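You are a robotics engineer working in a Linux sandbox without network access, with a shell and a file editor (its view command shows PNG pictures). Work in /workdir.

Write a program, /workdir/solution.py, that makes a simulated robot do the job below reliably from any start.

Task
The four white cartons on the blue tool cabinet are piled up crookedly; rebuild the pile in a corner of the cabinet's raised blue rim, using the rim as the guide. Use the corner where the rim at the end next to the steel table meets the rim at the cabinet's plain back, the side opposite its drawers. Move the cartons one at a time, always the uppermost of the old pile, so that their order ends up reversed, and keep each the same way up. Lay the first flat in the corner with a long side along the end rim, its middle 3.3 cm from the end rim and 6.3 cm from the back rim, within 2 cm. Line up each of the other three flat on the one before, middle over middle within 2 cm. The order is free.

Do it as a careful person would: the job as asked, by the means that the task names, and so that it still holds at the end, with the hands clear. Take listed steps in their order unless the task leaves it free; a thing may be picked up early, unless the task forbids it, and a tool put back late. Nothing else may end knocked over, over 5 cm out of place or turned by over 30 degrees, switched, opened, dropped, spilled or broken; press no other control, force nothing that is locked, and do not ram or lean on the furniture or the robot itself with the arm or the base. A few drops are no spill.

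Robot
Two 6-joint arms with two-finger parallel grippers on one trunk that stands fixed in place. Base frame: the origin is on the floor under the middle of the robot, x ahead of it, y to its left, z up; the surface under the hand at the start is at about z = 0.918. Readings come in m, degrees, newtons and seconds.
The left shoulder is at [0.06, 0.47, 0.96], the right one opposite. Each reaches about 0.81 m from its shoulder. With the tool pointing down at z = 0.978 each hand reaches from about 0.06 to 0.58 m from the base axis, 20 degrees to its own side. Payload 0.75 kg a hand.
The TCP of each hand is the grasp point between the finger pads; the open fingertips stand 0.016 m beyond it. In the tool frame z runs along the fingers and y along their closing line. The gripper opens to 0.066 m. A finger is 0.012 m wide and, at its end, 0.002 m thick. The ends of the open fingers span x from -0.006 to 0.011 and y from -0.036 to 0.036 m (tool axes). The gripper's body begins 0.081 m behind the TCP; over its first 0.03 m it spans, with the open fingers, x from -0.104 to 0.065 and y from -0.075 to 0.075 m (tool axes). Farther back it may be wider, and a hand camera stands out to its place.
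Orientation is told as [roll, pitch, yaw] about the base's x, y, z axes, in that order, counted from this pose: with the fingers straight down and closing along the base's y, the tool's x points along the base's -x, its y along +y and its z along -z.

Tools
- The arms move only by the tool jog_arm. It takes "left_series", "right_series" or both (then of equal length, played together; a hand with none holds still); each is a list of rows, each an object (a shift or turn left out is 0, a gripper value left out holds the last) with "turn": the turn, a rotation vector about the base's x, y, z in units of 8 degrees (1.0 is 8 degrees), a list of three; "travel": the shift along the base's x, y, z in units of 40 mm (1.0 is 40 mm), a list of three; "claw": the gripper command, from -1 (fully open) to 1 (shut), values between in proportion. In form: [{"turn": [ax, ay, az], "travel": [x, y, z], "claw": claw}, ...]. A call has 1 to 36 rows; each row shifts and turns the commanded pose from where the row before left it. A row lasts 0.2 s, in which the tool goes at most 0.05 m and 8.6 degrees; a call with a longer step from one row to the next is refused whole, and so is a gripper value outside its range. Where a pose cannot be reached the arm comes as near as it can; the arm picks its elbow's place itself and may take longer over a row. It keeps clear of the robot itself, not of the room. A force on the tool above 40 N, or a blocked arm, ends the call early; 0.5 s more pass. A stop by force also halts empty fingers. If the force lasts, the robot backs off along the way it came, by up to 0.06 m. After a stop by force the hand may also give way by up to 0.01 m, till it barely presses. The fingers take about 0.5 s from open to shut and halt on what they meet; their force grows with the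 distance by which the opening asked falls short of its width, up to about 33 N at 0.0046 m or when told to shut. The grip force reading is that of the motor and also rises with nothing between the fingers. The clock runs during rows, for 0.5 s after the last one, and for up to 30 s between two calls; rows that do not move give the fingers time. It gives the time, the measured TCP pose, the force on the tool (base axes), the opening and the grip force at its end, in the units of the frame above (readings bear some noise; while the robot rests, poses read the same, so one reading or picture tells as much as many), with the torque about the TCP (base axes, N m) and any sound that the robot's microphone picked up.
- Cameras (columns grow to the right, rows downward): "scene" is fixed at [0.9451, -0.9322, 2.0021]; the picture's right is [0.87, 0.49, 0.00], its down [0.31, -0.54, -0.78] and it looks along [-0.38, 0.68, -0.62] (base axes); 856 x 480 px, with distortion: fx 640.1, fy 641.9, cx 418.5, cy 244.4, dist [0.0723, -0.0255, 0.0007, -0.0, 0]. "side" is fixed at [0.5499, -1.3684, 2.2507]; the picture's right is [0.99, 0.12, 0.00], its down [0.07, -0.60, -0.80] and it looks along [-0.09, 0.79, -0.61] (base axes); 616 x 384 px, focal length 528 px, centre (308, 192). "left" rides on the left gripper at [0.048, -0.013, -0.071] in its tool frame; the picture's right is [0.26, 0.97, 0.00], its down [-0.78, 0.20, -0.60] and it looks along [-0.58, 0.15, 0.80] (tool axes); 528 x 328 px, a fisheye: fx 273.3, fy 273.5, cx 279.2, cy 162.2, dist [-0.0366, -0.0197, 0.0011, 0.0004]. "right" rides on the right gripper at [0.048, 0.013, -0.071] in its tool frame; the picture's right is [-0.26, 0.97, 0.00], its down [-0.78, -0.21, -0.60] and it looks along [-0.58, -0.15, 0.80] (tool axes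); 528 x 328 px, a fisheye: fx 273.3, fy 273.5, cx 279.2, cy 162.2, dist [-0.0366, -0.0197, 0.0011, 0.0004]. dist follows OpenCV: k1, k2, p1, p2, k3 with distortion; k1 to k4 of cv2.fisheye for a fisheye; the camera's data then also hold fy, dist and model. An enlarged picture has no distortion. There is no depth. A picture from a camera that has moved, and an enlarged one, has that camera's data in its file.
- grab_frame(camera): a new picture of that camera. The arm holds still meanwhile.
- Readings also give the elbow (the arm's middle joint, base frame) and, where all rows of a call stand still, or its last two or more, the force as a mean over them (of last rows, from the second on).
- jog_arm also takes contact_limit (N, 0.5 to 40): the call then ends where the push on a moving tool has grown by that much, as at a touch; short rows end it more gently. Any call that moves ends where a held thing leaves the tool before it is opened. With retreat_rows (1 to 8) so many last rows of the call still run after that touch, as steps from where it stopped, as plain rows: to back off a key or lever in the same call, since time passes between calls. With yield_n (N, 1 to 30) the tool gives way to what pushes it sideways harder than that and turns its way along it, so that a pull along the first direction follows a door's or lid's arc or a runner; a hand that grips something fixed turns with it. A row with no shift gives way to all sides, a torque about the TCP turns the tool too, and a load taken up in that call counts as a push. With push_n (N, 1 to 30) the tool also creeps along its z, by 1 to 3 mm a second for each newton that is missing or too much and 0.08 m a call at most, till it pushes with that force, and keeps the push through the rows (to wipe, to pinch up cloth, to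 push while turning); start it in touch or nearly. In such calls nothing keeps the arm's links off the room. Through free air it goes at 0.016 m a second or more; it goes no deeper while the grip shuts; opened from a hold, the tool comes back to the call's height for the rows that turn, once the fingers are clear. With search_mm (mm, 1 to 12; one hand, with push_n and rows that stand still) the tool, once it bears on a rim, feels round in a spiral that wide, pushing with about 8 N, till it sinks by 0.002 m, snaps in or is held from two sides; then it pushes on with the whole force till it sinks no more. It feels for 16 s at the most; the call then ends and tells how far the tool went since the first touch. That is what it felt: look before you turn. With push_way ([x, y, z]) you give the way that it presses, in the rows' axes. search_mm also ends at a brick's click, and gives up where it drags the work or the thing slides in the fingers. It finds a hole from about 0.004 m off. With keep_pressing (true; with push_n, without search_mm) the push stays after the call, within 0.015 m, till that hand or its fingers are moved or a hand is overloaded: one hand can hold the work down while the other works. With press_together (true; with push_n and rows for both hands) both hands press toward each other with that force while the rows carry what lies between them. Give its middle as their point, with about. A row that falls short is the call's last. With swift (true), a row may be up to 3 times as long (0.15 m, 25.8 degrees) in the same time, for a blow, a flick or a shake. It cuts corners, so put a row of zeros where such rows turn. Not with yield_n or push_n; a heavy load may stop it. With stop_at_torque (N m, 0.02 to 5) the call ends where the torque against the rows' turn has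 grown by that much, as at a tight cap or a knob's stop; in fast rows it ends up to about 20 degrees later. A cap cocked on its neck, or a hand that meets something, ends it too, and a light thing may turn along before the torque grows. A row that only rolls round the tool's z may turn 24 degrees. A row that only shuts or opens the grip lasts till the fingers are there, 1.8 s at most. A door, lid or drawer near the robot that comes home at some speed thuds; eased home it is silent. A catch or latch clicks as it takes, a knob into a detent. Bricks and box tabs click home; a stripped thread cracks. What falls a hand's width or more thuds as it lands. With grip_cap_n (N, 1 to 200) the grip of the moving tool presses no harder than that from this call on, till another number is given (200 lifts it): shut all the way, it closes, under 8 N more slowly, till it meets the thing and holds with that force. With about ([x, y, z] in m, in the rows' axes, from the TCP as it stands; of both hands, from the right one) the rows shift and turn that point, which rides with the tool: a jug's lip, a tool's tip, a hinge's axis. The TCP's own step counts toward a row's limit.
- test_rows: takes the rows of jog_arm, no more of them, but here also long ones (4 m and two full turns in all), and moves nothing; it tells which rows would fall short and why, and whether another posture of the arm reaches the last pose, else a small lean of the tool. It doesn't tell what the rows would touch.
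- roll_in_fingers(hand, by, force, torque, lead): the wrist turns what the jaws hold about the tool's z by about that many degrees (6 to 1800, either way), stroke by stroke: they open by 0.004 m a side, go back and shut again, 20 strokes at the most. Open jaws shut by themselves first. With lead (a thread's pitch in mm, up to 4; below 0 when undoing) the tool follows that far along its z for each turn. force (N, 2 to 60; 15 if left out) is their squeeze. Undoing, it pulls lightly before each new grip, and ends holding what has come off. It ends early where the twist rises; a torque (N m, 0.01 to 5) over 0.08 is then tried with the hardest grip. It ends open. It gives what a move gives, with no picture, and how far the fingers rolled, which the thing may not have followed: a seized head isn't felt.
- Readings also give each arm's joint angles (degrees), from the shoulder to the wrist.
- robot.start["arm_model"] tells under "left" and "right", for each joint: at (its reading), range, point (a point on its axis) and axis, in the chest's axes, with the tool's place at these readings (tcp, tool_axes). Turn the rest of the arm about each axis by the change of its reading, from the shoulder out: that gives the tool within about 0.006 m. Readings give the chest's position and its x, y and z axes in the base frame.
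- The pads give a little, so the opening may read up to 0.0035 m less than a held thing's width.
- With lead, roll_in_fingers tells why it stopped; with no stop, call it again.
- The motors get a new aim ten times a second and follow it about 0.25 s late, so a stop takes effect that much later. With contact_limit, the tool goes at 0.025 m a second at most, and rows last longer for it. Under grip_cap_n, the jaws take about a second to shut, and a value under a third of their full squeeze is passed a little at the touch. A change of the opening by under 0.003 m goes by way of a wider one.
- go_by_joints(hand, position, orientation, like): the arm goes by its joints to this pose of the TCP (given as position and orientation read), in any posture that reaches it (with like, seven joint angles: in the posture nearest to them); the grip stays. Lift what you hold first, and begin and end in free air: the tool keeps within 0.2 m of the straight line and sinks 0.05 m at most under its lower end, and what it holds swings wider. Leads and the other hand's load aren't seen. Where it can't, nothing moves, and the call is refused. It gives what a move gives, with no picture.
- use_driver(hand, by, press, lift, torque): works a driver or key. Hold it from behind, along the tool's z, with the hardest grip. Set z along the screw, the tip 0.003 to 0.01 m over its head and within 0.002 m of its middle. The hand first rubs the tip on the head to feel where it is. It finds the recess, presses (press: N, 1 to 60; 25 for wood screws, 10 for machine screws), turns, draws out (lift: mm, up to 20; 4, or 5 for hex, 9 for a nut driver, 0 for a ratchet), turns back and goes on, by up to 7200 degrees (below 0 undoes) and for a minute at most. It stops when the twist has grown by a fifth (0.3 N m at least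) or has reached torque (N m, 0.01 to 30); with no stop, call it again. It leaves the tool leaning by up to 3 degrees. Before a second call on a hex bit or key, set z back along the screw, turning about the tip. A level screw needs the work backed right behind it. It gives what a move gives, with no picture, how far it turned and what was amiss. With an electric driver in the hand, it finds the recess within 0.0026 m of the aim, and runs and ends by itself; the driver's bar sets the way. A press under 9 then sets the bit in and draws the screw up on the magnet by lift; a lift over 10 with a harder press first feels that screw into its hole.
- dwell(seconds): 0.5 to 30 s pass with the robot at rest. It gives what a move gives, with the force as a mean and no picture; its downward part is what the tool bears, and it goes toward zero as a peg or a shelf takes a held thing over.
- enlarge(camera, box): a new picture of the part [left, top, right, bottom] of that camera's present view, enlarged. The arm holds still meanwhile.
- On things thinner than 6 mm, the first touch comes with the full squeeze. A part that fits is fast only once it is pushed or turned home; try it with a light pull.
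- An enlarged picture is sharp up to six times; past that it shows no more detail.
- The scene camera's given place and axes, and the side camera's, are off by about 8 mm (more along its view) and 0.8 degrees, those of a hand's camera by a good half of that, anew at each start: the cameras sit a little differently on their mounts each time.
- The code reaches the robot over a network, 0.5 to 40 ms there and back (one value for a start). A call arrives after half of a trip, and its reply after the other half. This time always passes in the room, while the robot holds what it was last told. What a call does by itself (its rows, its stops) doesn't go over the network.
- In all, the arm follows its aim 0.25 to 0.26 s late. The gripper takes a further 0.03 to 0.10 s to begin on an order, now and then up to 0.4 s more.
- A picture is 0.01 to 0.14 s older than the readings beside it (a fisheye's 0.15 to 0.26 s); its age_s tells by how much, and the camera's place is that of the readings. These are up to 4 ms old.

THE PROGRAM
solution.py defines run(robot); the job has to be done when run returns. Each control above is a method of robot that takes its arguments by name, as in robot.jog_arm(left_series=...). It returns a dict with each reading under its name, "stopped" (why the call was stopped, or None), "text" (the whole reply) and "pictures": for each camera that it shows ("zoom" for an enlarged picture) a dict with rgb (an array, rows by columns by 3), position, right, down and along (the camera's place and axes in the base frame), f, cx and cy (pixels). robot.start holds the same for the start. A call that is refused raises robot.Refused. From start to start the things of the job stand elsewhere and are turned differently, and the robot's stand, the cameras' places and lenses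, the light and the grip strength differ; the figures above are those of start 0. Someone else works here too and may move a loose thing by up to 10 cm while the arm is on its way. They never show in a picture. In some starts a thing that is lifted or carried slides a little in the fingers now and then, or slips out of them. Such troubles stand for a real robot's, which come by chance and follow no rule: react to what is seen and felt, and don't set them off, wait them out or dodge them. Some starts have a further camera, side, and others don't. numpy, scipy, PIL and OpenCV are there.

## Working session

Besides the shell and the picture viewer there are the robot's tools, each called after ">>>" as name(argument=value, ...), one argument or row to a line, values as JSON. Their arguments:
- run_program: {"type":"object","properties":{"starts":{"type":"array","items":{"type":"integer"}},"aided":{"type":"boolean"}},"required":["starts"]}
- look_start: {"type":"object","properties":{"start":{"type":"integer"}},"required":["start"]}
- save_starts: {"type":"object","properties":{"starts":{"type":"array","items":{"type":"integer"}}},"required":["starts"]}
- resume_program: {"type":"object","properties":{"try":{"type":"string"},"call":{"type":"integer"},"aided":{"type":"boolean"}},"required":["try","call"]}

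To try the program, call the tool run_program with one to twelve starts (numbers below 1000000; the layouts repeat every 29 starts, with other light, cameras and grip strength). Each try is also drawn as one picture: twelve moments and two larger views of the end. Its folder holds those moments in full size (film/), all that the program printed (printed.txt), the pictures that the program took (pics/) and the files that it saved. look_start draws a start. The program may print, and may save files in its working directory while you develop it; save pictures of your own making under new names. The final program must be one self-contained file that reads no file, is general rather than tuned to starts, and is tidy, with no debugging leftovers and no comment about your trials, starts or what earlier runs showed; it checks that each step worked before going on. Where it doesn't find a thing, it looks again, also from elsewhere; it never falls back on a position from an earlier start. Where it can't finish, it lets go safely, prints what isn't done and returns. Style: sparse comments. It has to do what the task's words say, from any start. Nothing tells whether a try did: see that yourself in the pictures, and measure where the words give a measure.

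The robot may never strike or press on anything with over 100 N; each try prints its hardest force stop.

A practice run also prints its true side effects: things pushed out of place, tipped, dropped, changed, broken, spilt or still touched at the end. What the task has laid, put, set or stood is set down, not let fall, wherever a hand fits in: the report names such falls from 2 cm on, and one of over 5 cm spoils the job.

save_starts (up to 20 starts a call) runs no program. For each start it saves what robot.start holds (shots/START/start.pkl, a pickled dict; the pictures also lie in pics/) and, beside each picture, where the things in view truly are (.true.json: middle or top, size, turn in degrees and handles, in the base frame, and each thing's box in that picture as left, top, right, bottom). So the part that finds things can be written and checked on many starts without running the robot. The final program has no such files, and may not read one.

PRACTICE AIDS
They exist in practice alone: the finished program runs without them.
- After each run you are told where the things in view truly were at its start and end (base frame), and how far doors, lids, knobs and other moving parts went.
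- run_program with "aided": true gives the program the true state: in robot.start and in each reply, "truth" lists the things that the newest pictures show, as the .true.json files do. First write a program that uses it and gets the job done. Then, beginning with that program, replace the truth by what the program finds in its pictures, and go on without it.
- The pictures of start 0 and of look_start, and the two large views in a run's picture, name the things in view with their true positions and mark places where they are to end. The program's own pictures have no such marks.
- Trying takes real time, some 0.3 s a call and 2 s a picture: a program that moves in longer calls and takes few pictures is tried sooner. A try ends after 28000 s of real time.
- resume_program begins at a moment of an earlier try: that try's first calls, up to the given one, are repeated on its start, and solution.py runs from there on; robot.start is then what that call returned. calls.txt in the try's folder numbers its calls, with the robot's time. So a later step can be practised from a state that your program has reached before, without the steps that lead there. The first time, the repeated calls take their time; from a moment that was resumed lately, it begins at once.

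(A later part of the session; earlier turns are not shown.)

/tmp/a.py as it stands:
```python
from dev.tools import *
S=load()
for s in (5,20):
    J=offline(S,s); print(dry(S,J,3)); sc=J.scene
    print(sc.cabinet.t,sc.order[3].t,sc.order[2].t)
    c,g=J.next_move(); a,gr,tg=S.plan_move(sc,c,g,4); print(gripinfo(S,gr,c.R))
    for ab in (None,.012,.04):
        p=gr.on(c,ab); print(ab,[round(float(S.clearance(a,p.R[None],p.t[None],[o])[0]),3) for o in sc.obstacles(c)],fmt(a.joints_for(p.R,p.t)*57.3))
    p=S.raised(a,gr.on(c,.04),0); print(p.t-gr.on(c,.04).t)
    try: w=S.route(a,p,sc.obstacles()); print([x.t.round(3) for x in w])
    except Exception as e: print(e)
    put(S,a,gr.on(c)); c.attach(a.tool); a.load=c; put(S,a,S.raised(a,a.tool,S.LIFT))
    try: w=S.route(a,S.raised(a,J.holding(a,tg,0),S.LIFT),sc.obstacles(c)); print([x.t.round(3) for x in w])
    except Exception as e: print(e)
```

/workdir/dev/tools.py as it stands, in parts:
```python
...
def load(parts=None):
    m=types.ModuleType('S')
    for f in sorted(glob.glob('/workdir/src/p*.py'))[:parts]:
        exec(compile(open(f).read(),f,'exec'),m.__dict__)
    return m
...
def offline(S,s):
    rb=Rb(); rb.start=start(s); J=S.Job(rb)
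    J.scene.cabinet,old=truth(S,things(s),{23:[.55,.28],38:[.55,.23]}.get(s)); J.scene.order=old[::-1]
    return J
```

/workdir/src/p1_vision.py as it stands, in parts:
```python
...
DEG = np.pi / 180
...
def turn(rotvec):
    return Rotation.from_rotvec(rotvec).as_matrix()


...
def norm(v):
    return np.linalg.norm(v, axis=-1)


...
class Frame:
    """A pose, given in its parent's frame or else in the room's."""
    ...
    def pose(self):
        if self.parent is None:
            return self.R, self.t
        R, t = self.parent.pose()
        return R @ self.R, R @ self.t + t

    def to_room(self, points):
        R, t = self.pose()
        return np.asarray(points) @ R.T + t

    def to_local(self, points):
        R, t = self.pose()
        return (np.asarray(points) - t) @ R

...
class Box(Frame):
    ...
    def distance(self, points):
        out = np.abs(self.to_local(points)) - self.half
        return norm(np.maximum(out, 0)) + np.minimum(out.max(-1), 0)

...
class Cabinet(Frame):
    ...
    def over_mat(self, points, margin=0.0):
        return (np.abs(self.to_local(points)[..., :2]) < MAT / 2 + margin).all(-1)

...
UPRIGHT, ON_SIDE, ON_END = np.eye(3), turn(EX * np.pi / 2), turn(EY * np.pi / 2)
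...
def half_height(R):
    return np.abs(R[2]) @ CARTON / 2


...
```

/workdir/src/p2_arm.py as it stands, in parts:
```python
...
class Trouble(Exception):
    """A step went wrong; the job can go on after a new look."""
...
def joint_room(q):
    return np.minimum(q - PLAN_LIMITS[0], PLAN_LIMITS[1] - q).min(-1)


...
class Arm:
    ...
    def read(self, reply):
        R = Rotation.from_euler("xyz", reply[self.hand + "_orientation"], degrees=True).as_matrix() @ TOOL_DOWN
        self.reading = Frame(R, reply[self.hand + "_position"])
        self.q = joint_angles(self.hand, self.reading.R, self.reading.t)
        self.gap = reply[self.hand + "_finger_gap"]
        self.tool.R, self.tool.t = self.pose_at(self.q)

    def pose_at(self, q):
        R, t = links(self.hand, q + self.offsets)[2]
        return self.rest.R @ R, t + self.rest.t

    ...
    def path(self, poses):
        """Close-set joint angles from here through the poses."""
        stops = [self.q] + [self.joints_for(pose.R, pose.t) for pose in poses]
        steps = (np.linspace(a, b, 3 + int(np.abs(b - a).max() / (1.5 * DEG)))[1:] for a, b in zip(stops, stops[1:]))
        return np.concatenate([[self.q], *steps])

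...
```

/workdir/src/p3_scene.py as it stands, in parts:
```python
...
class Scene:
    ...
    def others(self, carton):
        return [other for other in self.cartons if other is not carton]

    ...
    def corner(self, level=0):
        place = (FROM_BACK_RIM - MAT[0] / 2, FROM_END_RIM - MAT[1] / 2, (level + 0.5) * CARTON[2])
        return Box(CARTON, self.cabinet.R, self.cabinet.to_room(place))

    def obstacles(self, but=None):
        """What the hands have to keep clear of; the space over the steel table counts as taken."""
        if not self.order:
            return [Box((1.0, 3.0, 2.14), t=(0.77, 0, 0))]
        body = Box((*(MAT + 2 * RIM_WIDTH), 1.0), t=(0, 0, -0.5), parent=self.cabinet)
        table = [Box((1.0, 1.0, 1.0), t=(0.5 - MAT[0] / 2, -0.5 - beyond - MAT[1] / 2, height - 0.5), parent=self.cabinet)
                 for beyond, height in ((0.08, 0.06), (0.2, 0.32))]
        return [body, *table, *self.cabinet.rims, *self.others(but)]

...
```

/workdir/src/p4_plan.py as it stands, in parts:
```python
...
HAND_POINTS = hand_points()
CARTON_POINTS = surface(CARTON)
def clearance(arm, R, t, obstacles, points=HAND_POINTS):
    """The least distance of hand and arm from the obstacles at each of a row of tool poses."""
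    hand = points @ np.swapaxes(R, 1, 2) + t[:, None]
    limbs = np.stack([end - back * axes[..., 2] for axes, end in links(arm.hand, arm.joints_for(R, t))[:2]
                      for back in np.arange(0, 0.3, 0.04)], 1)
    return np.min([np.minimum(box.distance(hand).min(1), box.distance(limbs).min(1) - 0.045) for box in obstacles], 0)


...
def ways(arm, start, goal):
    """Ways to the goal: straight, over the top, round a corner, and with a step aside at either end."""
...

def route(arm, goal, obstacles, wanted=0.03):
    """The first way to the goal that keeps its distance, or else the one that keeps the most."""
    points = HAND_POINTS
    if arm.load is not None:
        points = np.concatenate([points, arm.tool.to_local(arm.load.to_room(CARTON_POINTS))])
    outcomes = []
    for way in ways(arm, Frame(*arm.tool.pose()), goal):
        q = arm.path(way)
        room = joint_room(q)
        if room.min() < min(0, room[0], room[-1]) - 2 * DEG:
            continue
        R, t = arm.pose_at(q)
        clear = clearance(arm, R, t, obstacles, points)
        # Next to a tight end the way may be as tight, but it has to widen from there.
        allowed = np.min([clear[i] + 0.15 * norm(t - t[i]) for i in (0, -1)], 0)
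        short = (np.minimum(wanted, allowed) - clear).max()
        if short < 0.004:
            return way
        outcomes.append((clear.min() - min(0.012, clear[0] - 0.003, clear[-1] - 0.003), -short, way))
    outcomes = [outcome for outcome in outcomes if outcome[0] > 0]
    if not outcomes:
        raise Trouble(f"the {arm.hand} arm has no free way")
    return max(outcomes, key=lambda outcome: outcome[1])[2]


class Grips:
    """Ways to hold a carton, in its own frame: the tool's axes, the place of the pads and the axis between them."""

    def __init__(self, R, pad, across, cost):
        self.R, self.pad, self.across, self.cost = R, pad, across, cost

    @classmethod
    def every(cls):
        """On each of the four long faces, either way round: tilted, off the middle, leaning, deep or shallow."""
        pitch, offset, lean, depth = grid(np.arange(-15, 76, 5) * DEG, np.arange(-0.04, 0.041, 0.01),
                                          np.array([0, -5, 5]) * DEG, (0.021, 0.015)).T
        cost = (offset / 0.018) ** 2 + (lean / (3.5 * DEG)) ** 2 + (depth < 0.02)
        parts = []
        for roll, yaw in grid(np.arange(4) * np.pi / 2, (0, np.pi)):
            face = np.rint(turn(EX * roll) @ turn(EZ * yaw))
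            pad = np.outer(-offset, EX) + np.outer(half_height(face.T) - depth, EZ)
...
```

```bash
cd /workdir && python3 - <<'E'
p='src/p4_plan.py'; s=open(p).read()
a=s.index('def route('); b=s.index('class Grips')
s=s[:a]+'''def route(arm, goal, obstacles, wanted=0.03):
    """The first way to the goal that keeps its distance, or else the best one, bent till it keeps the most."""
    points = HAND_POINTS
    if arm.load is not None:
        points = np.concatenate([points, arm.tool.to_local(arm.load.to_room(CARTON_POINTS))])

    def judged(way):
        q = arm.path(way)
        room = joint_room(q)
        if room.min() < min(0, room[0], room[-1]) - 2 * DEG:
            return np.inf, False, way
        R, t = arm.pose_at(q)
        clear = clearance(arm, R, t, obstacles, points)
        # Next to a tight end the way may be as tight, but it has to widen from there.
        allowed = np.min([clear[i] + 0.15 * norm(t - t[i]) for i in (0, -1)], 0)
        short = np.maximum(np.minimum(wanted, allowed) - clear, 0)
        return short.max() + short.mean(), clear.min() > min(0.01, clear[0] - 0.003, clear[-1] - 0.003), way

    best = (np.inf, False, [goal])
    for way in ways(arm, Frame(*arm.tool.pose()), goal):
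        best = min(best, judged(way), key=lambda outcome: outcome[0])
        if best[0] < 0.005:
            return way
    q = arm.path(best[2])
    q, chance = q[np.linspace(0, len(q) - 1, 7).astype(int)[1:-1]], np.random.default_rng(0)
    bent = judged([*map(Frame, *arm.pose_at(q)), goal])
    for _ in range(300):
        bump = np.exp(-((np.arange(5) - chance.uniform(-1, 5)) / 1.2) ** 2)
        trial = q + np.outer(bump, chance.normal(size=6) * [1, 1, 1.5, 2, 2, 2]) * chance.choice((1.5, 4)) * DEG
        outcome = judged([*map(Frame, *arm.pose_at(trial)), goal])
        if outcome[0] < bent[0]:
            q, bent = trial, outcome
        if bent[0] < 0.005:
            break
    _, free, way = min(best, bent, key=lambda outcome: (not outcome[1], outcome[0]))
    if not free:
        raise Trouble(f"the {arm.hand} arm has no free way")
    return way


'''+s[b:]
open(p,'w').write(s)
E
sed -i 's/(0.2, 0.32))\]/(0.22, 0.32))]/' src/p3_scene.py; time ./py /tmp/a.py
cat > dev/t_tumble.py <<'E'
"""Offline planning for a carton dropped anywhere in any flat lie."""
from dev.tools import *
import time
S=load(); rng=np.random.default_rng(int(sys.argv[1]))
for n in range(int(sys.argv[2])):
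    s=int(rng.integers(29)); J=offline(S,s); sc=J.scene; k=int(rng.choice([0,0,1,2,3]))
    for i in range(k): g=sc.corner(i); sc.order[i].R,sc.order[i].t=g.R,g.t; J.laid.add(sc.order[i])
    c=sc.order[k]; a,b=c.t.copy(),sc.corner().t
    while True:
        L=[S.UPRIGHT,S.turn(S.EX*np.pi),S.ON_SIDE,S.ON_SIDE.T,S.ON_END][rng.integers(5)]
        c.R=S.turn(S.EZ*rng.normal()*.6)@L; c.t=a+(b-a)*rng.uniform(-.1,.9)+rng.normal(size=3)*.05; c.t[2]=S.MAT_Z+S.half_height(L)
        P=c.to_room(S.CARTON_POINTS)
        if sc.cabinet.over_mat(P).all() and min(o.distance(P).min() for o in sc.others(c))>0.002: break
    gap=min(o.distance(P).min() for o in sc.others(c))
    head='%2d k%d %s (%.2f %.2f) yaw %4.0f gap %3.0f'%(s,k,lie(S,c.R),*c.t[:2],np.degrees(np.arctan2(c.R[1,0],c.R[0,0])),gap*1000)
    J.finished0=J.finished; J.finished=lambda: 4 if c in J.laid else J.finished0()
    t0=time.time(); print(head,' '.join(dry(S,J,6)),'%.0fs'%(time.time()-t0),flush=True)
E
(./py dev/t_tumble.py 1 16 > /tmp/p0.txt 2>&1 &  ./py dev/t_tumble.py 2 16 > /tmp/p1.txt 2>&1; wait); cat /tmp/p0.txt /tmp/p1.txt
```

```text
['R50/0/0/15(44,89);', 'R35/0/0/21(51,79);', 'R35/0/5/21(39,79);']
[0.5  0.23 0.89] [ 0.49  -0.044  0.91 ] [ 0.342 -0.068  0.99 ]
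20/-20/5/21
None [0.013, 0.058, 0.014, 0.158, 0.184, 0.022, 0.544, 0.038, 0.017, 0.008]   47.0   57.2   35.4  -11.6   70.3   48.4
0.012 [0.046, 0.076, 0.016, 0.169, 0.213, 0.044, 0.55, 0.067, 0.029, 0.009]   47.4   55.8   31.6  -11.4   75.4   47.8
0.04 [0.074, 0.093, 0.017, 0.183, 0.226, 0.069, 0.557, 0.094, 0.054, 0.017]   47.8   55.5   26.8  -11.3   80.5   47.1
[0. 0. 0.]
[array([ 0.316, -0.069,  1.075]), array([ 0.446, -0.058,  1.075]), array([ 0.497, -0.045,  0.986])]
[array([ 0.493, -0.04 ,  1.122]), array([0.368, 0.004, 1.084]), array([0.126, 0.094, 1.205]), array([-0.023,  0.078,  1.367]), array([0.125, 0.101, 1.331]), array([ 0.36 , -0.069,  1.075])]
['R45/10/0/15(42,88);', 'R35/0/0/21(52,79);', 'R35/0/5/21(40,79);']
[0.5  0.23 0.89] [ 0.49  -0.047  0.91 ] [ 0.342 -0.068  0.99 ]
20/-20/5/21
None [0.013, 0.056, 0.013, 0.158, 0.184, 0.02, 0.547, 0.038, 0.017, 0.008]   46.8   56.5   36.7  -11.6   69.6   48.3
0.012 [0.046, 0.074, 0.015, 0.169, 0.213, 0.042, 0.553, 0.067, 0.029, 0.009]   47.2   55.1   33.0  -11.4   74.7   47.7
0.04 [0.074, 0.09, 0.017, 0.183, 0.226, 0.068, 0.559, 0.094, 0.054, 0.017]   47.6   54.6   28.4  -11.3   79.7   47.1
[0. 0. 0.]
[array([ 0.316, -0.069,  1.075]), array([ 0.448, -0.059,  1.075]), array([ 0.497, -0.048,  0.986])]
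[array([ 0.479, -0.016,  1.17 ]), array([0.416, 0.031, 1.2  ]), array([0.419, 0.012, 1.333]), array([ 0.355, -0.028,  1.451]), array([ 0.213, -0.03 ,  1.519]), array([ 0.36 , -0.069,  1.075])]
13 k1 E (0.44 0.04) yaw   20 gap  17 L-20/20/0/41(56,67)>E L-40/20/0/41(111,43); 3s
23 k0 S (0.53 0.07) yaw  -17 gap  20 L45/20/0/21(74,61)>E L-45/20/0/41(117,59); 8s
22 k1 E (0.34 0.07) yaw  -40 gap  19 L-15/20/0/41(60,66)>E L-45/20/0/41(112,61); 3s
 6 k2 S (0.44 -0.00) yaw    6 gap  11 Halt('a carton is out of reach') 3s
25 k1 S (0.45 0.29) yaw   17 gap  96 L45/20/0/21(110,95)>E R-45/20/0/41(59,98); 4s
 6 k0 S (0.42 -0.05) yaw  -33 gap  59 R-15/-20/5/21(35,70)>E L-40/20/0/41(47,41); 5s
26 k0 S (0.43 -0.11) yaw  -10 gap  83 R45/20/0/21(83,88)>E R-45/20/0/41(55,111); 3s
13 k0 U (0.40 -0.01) yaw  -14 gap  73 R35/0/0/15(46,83); 0s
18 k0 U (0.35 -0.07) yaw   62 gap  58 R5/0/0/21(65,88); 0s
20 k2 S (0.46 0.03) yaw    9 gap  25 L30/10/0/15(43,104)>E R-45/20/0/41(49,82); 4s
 4 k2 S (0.45 -0.07) yaw   -5 gap  43 R35/20/0/21(67,41)>E R-45/20/0/41(46,94); 4s
16 k2 S (0.40 0.02) yaw   11 gap  15 L-15/-10/5/21(50,132)>E L-35/20/0/41(57,35); 4s
 7 k0 D (0.35 0.11) yaw    1 gap 123 L45/20/0/21(98,61)>E L-45/20/0/41(83,79); 5s
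21 k1 U (0.47 0.03) yaw   55 gap   8 L40/-40/5/21(30,43); 2s
26 k0 S (0.45 -0.01) yaw   30 gap  28 R45/20/0/21(80,88)>E R-45/20/0/41(55,111); 4s
14 k3 U (0.44 0.21) yaw   35 gap 139 L45/0/0/21(86,48); 0s
24 k0 U (0.59 0.24) yaw  -14 gap   7 Halt('a carton is out of reach') 4s
 8 k3 S (0.39 0.02) yaw  -31 gap  63 L45/20/0/21(90,75)>E R-45/20/0/41(53,89); 2s
28 k0 E (0.32 -0.11) yaw   71 gap 165 L-40/20/-5/41(48,29); 3s
26 k1 E (0.42 -0.11) yaw   37 gap   8 R-15/20/0/41(51,56)>E R-45/20/0/41(55,108); 3s
22 k1 S (0.44 0.04) yaw   -0 gap   2 L45/20/0/15(70,61)>E L-45/20/0/41(117,61); 6s
27 k1 D (0.45 0.04) yaw   84 gap   4 L45/20/0/21(72,76)>E R-45/20/0/41(45,93); 3s
 1 k0 E (0.48 -0.03) yaw   -6 gap 124 R-40/20/0/41(46,46)>E L-35/20/0/41(72,44); 3s
13 k1 E (0.41 0.04) yaw  -20 gap  27 L-15/20/0/41(50,64)>E L-40/20/0/41(111,43); 3s
28 k1 S (0.42 -0.03) yaw  -31 gap  37 L45/20/0/21(75,89)>E R-45/20/0/41(70,98); 4s
 2 k2 E (0.53 -0.01) yaw   32 gap  16 L-40/20/0/41(50,56)>E L-35/20/-5/41(84,37); 6s
 1 k0 E (0.50 0.03) yaw   79 gap  64 L-30/20/0/41(44,61)>E L-40/20/0/41(111,41); 6s
27 k0 U (0.48 -0.08) yaw  -41 gap  15 R25/0/-5/15(28,78); 2s
21 k1 S (0.47 0.04) yaw  -13 gap  24 L45/20/0/21(76,62)>E L-45/20/0/41(117,61); 6s
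 6 k1 S (0.39 0.01) yaw  -14 gap  13 Halt('a carton is out of reach') 3s
24 k2 E (0.37 0.02) yaw   53 gap  26 L-40/20/0/41(49,37); 1s
 7 k3 S (0.58 0.28) yaw  -44 gap 259 L45/20/0/21(91,65)>E L-45/20/0/41(92,67); 4s
real	0m29.022s
user	0m28.301s
sys	0m0.394s
```

```bash
cd /workdir; ls; wc -l src/*.py dev/*.py; cat build; cat src/p4_plan.py
```

```text
__pycache__
build
dev
pics
py
runs
shots
solution.py
src
src_v1
start0
view
  590 src/p1_vision.py
  223 src/p2_arm.py
  202 src/p3_scene.py
  264 src/p4_plan.py
  248 src/p5_job.py
   91 dev/debug_tail.py
   16 dev/kin.py
   37 dev/replay.py
   17 dev/t_band.py
   14 dev/t_err.py
   42 dev/t_err2.py
   10 dev/t_miss.py
    5 dev/t_plan.py
   22 dev/t_slide.py
   17 dev/t_survey.py
   17 dev/t_tumble.py
   67 dev/tools.py
 1882 total
#!/bin/bash
cd /workdir
cat src/p*.py > solution.py
if [ -n "$1" ]; then echo "VERBOSE=$1" >> solution.py; cat dev/debug_tail.py >> solution.py; fi
python3 -m py_compile solution.py && wc -l solution.py


ENTRY = 0.012
HOVER = 0.04
LIFT = 0.03
REACH = 0.59


def hand_points():
    finger = np.array([a + s * (b - a) for a, b in itertools.combinations(FINGER_HULL, 2) for s in (0.0, 0.3, 0.6, 1.0)])
    finger = np.unique(finger + EY * OPEN_GAP / 2, axis=0)
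    return np.concatenate([finger, finger * [1, -1, 1], *(surface(*part) for part in HAND_PARTS)])


HAND_POINTS = hand_points()
CARTON_POINTS = surface(CARTON)


def clearance(arm, R, t, obstacles, points=HAND_POINTS):
    """The least distance of hand and arm from the obstacles at each of a row of tool poses."""
    hand = points @ np.swapaxes(R, 1, 2) + t[:, None]
    limbs = np.stack([end - back * axes[..., 2] for axes, end in links(arm.hand, arm.joints_for(R, t))[:2]
                      for back in np.arange(0, 0.3, 0.04)], 1)
    return np.min([np.minimum(box.distance(hand).min(1), box.distance(limbs).min(1) - 0.045) for box in obstacles], 0)


def raised(arm, pose, height):
    """The pose lifted, and drawn toward the shoulder as far as the arm's reach asks."""
    t = pose.t + EZ * height
    wrist = t - arm.rest.t - WRIST * (arm.rest.R.T @ pose.R)[:, 2] - SHOULDERS[arm.hand]
    excess = norm(wrist[:2]) - np.sqrt(max(REACH ** 2 - wrist[2] ** 2, 0))
    return Frame(pose.R, t - max(excess, 0) * unit(wrist * [1, 1, 0]))


def ways(arm, start, goal):
    """Ways to the goal: straight, over the top, round a corner, and with a step aside at either end."""
    def over(a, b, level):
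        return [raised(arm, pose, level - pose.t[2]) for pose in (a, b)] + [goal]

    top = max(start.t[2], goal.t[2])
    yield [goal]
    for rise in np.arange(0, 0.25, 0.03):
        yield over(start, goal, top + rise)
    for (near, far), share in itertools.product(((start, goal), (goal, start)), (0.6, 1.0)):
        yield [Frame(near.R, near.t + EY * share * (far.t - near.t)), goal]
    for length, rise, angle in grid((0.05, 0.1), (0.01, 0.05, 0.12), np.arange(8) * np.pi / 4):
        aside = length * turn(EZ * angle)[:, 0]
        yield over(Frame(start.R, start.t + aside), goal, top + rise)
        yield over(start, Frame(goal.R, goal.t + aside), top + rise)


def route(arm, goal, obstacles, wanted=0.03):
    """The first way to the goal that keeps its distance, or else the best one, bent till it keeps the most."""
    points = HAND_POINTS
    if arm.load is not None:
        points = np.concatenate([points, arm.tool.to_local(arm.load.to_room(CARTON_POINTS))])

    def judged(way):
        q = arm.path(way)
        room = joint_room(q)
        if room.min() < min(0, room[0], room[-1]) - 2 * DEG:
            return np.inf, False, way
        R, t = arm.pose_at(q)
        clear = clearance(arm, R, t, obstacles, points)
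        # Next to a tight end the way may be as tight, but it has to widen from there.
        allowed = np.min([clear[i] + 0.15 * norm(t - t[i]) for i in (0, -1)], 0)
        short = np.maximum(np.minimum(wanted, allowed) - clear, 0)
        return short.max() + short.mean(), clear.min() > min(0.01, clear[0] - 0.003, clear[-1] - 0.003), way

    best = (np.inf, False, [goal])
    for way in ways(arm, Frame(*arm.tool.pose()), goal):
        best = min(best, judged(way), key=lambda outcome: outcome[0])
        if best[0] < 0.005:
            return way
    q = arm.path(best[2])
    q, chance = q[np.linspace(0, len(q) - 1, 7).astype(int)[1:-1]], np.random.default_rng(0)
    bent = judged([*map(Frame, *arm.pose_at(q)), goal])
    for _ in range(300):
        bump = np.exp(-((np.arange(5) - chance.uniform(-1, 5)) / 1.2) ** 2)
        trial = q + np.outer(bump, chance.normal(size=6) * [1, 1, 1.5, 2, 2, 2]) * chance.choice((1.5, 4)) * DEG
        outcome = judged([*map(Frame, *arm.pose_at(trial)), goal])
        if outcome[0] < bent[0]:
            q, bent = trial, outcome
        if bent[0] < 0.005:
            break
    _, free, way = min(best, bent, key=lambda outcome: (not outcome[1], outcome[0]))
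    if not free:
        raise Trouble(f"the {arm.hand} arm has no free way")
    return way


class Grips:
    """Ways to hold a carton, in its own frame: the tool's axes, the place of the pads and the axis between them."""

    def __init__(self, R, pad, across, cost):
        self.R, self.pad, self.across, self.cost = R, pad, across, cost

    @classmethod
    def every(cls):
        """On each of the four long faces, either way round: tilted, off the middle, leaning, deep or shallow."""
        pitch, offset, lean, depth = grid(np.arange(-15, 76, 5) * DEG, np.arange(-0.04, 0.041, 0.01),
                                          np.array([0, -5, 5]) * DEG, (0.021, 0.015)).T
        cost = (offset / 0.018) ** 2 + (lean / (3.5 * DEG)) ** 2 + (depth < 0.02)
        parts = []
        for roll, yaw in grid(np.arange(4) * np.pi / 2, (0, np.pi)):
            face = np.rint(turn(EX * roll) @ turn(EZ * yaw))
            pad = np.outer(-offset, EX) + np.outer(half_height(face.T) - depth, EZ)
            parts.append((face @ about(EY, -pitch) @ TOOL_DOWN @ about(EX, lean), pad @ face.T,
                          np.tile(face[:, 1], (len(pad), 1)), cost))
        return cls(*(np.concatenate(column) for column in zip(*parts)))

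    @classmethod
    def present(cls, arm):
        R = arm.load.R.T
        return cls(R[None], (R @ (PAD - arm.load.t))[None], np.rint(R[None, :, 1]), np.zeros(1))

    def __getitem__(self, which):
        return Grips(*(column[np.atleast_1d(which)] for column in (self.R, self.pad, self.across, self.cost)))

    def approach(self, R):
        """With the carton turned by R: how far the pads are under its upper face, and the way out per metre of rise."""
        up = up_axis(R.reshape(-1, 3, 3)[0])
        back = unit((self.R[..., 2] * self.across).sum(-1, keepdims=True) * self.across - self.R[..., 2])
        return np.abs(up) @ CARTON / 2 - self.pad @ up, (back + up) / np.maximum(1 + back @ up, 0.1)[:, None]

    def poses(self, R, t, above=None):
        """Tool poses for carton poses by grips: holding, or with the pads so far above the carton."""
        depth, away = self.approach(R)
        pad = self.pad if above is None else self.pad + (depth + above)[:, None] * away
        return R[..., None, :, :] @ self.R, (pad - self.R @ PAD) @ np.swapaxes(R, -1, -2) + t[..., None, :]

    def on(self, carton, above=None):
        R, t = self.poses(carton.R, carton.t, above)
        return Frame(R[0], t[0])

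    def awkwardness(self, R):
        """Grows with the tool's tilt on a carton turned by R; endless where the grip does not come from above."""
        up, depth = up_axis(R), self.approach(R)[0]
        pitch = np.arctan2(-self.R[..., 0] @ up, -self.R[..., 2] @ up) / DEG
        usable = (np.abs(self.across @ up) < 0.5) & (depth > 0.004) & (depth < 0.055) & (pitch > -62) & (pitch < 78)
        return np.where(usable, ((pitch - 15) / 42) ** 2 + (np.maximum(pitch - 45, 0) / 11) ** 2 + (depth / 0.04) ** 4, np.inf)

    def strain(self, arm, R, t):
        """Grows as the arm has to stretch; endless where it cannot reach."""
        q = np.stack([arm.joints_for(*self.poses(R, t, above)) for above in (None, ENTRY)])
        stretch = np.maximum(48 * DEG - q[..., 2].min(0), 0) / (12 * DEG)
        return np.where(joint_room(q).min(0) > 0, stretch ** 2, np.inf)

    def fit(self, arm, carton, obstacles, margin=0.008):
        """Which of the grips get to the carton and away from it without touching anything."""
        free = np.arange(len(self.R))
        for above in (None, ENTRY, HOVER):
            if len(free):
                R, t = self[free].poses(carton.R, carton.t, above)
                free = free[(clearance(arm, R, t, obstacles) > margin) & (clearance(arm, R, t, [carton]) > -0.002)]
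        return np.isin(np.arange(len(self.R)), free)


GRIPS = Grips.every()


def both_ways(carton):
    return [Box(CARTON, carton.R @ turn(EZ * angle), carton.t) for angle in (0, np.pi)]


def handy_grips(arm, poses, obstacles, most, lie=None):
    """The best grips that serve at all these poses of a carton, and also in the given lie, with what each costs."""
    cost = GRIPS.cost + sum(GRIPS.awkwardness(pose.R) for pose in poses) + (0 if lie is None else GRIPS.awkwardness(lie))
    usable = np.flatnonzero(np.isfinite(cost))
    for pose in poses:
        cost[usable] += GRIPS[usable].strain(arm, pose.R, pose.t)
    usable = np.argsort(cost)[:np.isfinite(cost).sum()]
    chosen = np.zeros(0, int)
    for first in range(0, len(usable), 40):
        some = usable[first:first + 40]
        for pose in poses:
            some = some[GRIPS[some].fit(arm, pose, obstacles)]
        chosen = np.r_[chosen, some][:most]
        if len(chosen) == most:
            break
    return GRIPS[chosen], cost[chosen]


def direct_moves(scene, carton, goal):
    for arm, target in itertools.product(scene.arms, both_ways(goal)):
        grips, cost = handy_grips(arm, [carton, target], scene.obstacles(carton), 1)
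        if len(cost):
            yield cost[0], arm, grips, target


def free_spots(scene, carton, lie):
    """Poses on the mat for a carton in this lie that keep off the rim, the corner and the other cartons."""
    table = grid(np.linspace(-0.17, 0.11, 9), np.linspace(-0.27, 0.27, 17), np.arange(0, 360, 15) * DEG)
    R = scene.cabinet.R @ about(EZ, table[:, 2]) @ lie
    t = scene.cabinet.to_room(np.c_[table[:, :2], np.full(len(table), half_height(lie))])
    outline = surface(CARTON, step=0.04) @ np.swapaxes(R, 1, 2) + t[:, None]
    free = scene.cabinet.over_mat(outline, -0.014).all(1)
    for other in (*scene.others(carton), scene.corner()):
        free &= other.distance(outline).min(1) > 0.05
    cost = (norm(t - carton.pose()[1]) / 0.3) ** 2 + np.sin(table[:, 2]) ** 2 + ~scene.cabinet.over_mat(outline, -0.04).all(1)
    return R[free], t[free], cost[free]


def best_spot(spots, visits, obstacles):
    """The cheapest spot that each visit (arm, grips, their costs) can get at, with its cost and the first grip."""
    R, t, spot_cost = spots
    total = spot_cost + sum(cost.min(1) for _, _, cost in visits)
    for i in np.argsort(total)[:min(np.isfinite(total).sum(), 80)]:
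        spot, chosen = Box(CARTON, R[i], t[i]), []
        for arm, grips, cost in visits:
            some = np.argsort(cost[i])[:min(np.isfinite(cost[i]).sum(), 6)]
            chosen += [(cost[i, j], arm, grips[j]) for j in some[grips[some].fit(arm, spot, obstacles)][:1]]
        if len(chosen) == len(visits):
            return spot_cost[i] + sum(choice[0] for choice in chosen), *chosen[0][1:], spot
    return None


def moves_aside(scene, carton, lie, goal):
    """Moves that set the carton on the mat in this lie; with a goal, so that one more move gets it there."""
    spots, obstacles = free_spots(scene, carton, lie), scene.obstacles(carton)

    def visits(poses):
        for arm, pose in itertools.product(scene.arms, poses):
            grips, cost = handy_grips(arm, [pose], obstacles, 40, lie)
            if len(cost):
                yield arm, grips, cost + grips.strain(arm, *spots[:2])

    ends = [[carton]] if goal is None else [[carton], both_ways(goal)]
    moves = (best_spot(spots, pair, obstacles) for pair in itertools.product(*map(visits, ends)))
    return [move for move in moves if move is not None]


def plan_move(scene, carton, goal, detour):
    """The arm, the grip and the carton's next pose on its way to the goal, or just out of the way.

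    A carton that has turned over is first stood on end, from where it can be laid the right way up.
    """
    moves = [] if goal is None else list(direct_moves(scene, carton, goal))
    if min((move[0] for move in moves), default=np.inf) > detour:
        moves += [(cost + detour, *rest) for cost, *rest in moves_aside(scene, carton, UPRIGHT, goal)]
    for lies, onward in (((ON_END, ON_END.T), goal), ((UPRIGHT,), None), ((ON_END, ON_END.T), None), ((levelled(carton.R),), None)):
        moves = moves or [move for lie in lies for move in moves_aside(scene, carton, lie, onward)]
    if not moves:
        raise Halt("a carton is out of reach")
    return min(moves, key=lambda move: move[0])[1:]


def parking(arm):
    shoulder = SHOULDERS[arm.hand]
    return Frame(TOOL_DOWN, shoulder + [0.07, -0.1 * np.sign(shoulder[1]), 0.2])


def lookouts(arm, target, obstacles, pitch=None):
    """Free tool poses from which the hand camera looks toward the target, the handiest first."""
    found = []
    for bearing, radius in grid(np.arange(-80, 81, 20) * DEG, (0.2, 0.3, 0.4)):
        wrist = SHOULDERS[arm.hand] + [radius * np.cos(bearing), radius * np.sin(bearing), 0.36]
        way = target - wrist
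        tilt = np.clip(np.arctan2(norm(way[:2]), -way[2] - 0.13) - 37 * DEG, 0, None) if pitch is None else pitch
        R = turn(EZ * np.arctan2(way[1], way[0])) @ turn(-EY * tilt) @ TOOL_DOWN
        pose = Frame(R, wrist + WRIST * R[:, 2])
        if joint_room(arm.joints_for(R, pose.t)) > 0 and clearance(arm, R[None], pose.t[None], obstacles)[0] > 0.05:
            found.append((abs(norm(way[:2]) - 0.4) + radius / 2, pose))
    return [pose for _, pose in sorted(found, key=lambda f: f[0])]
```

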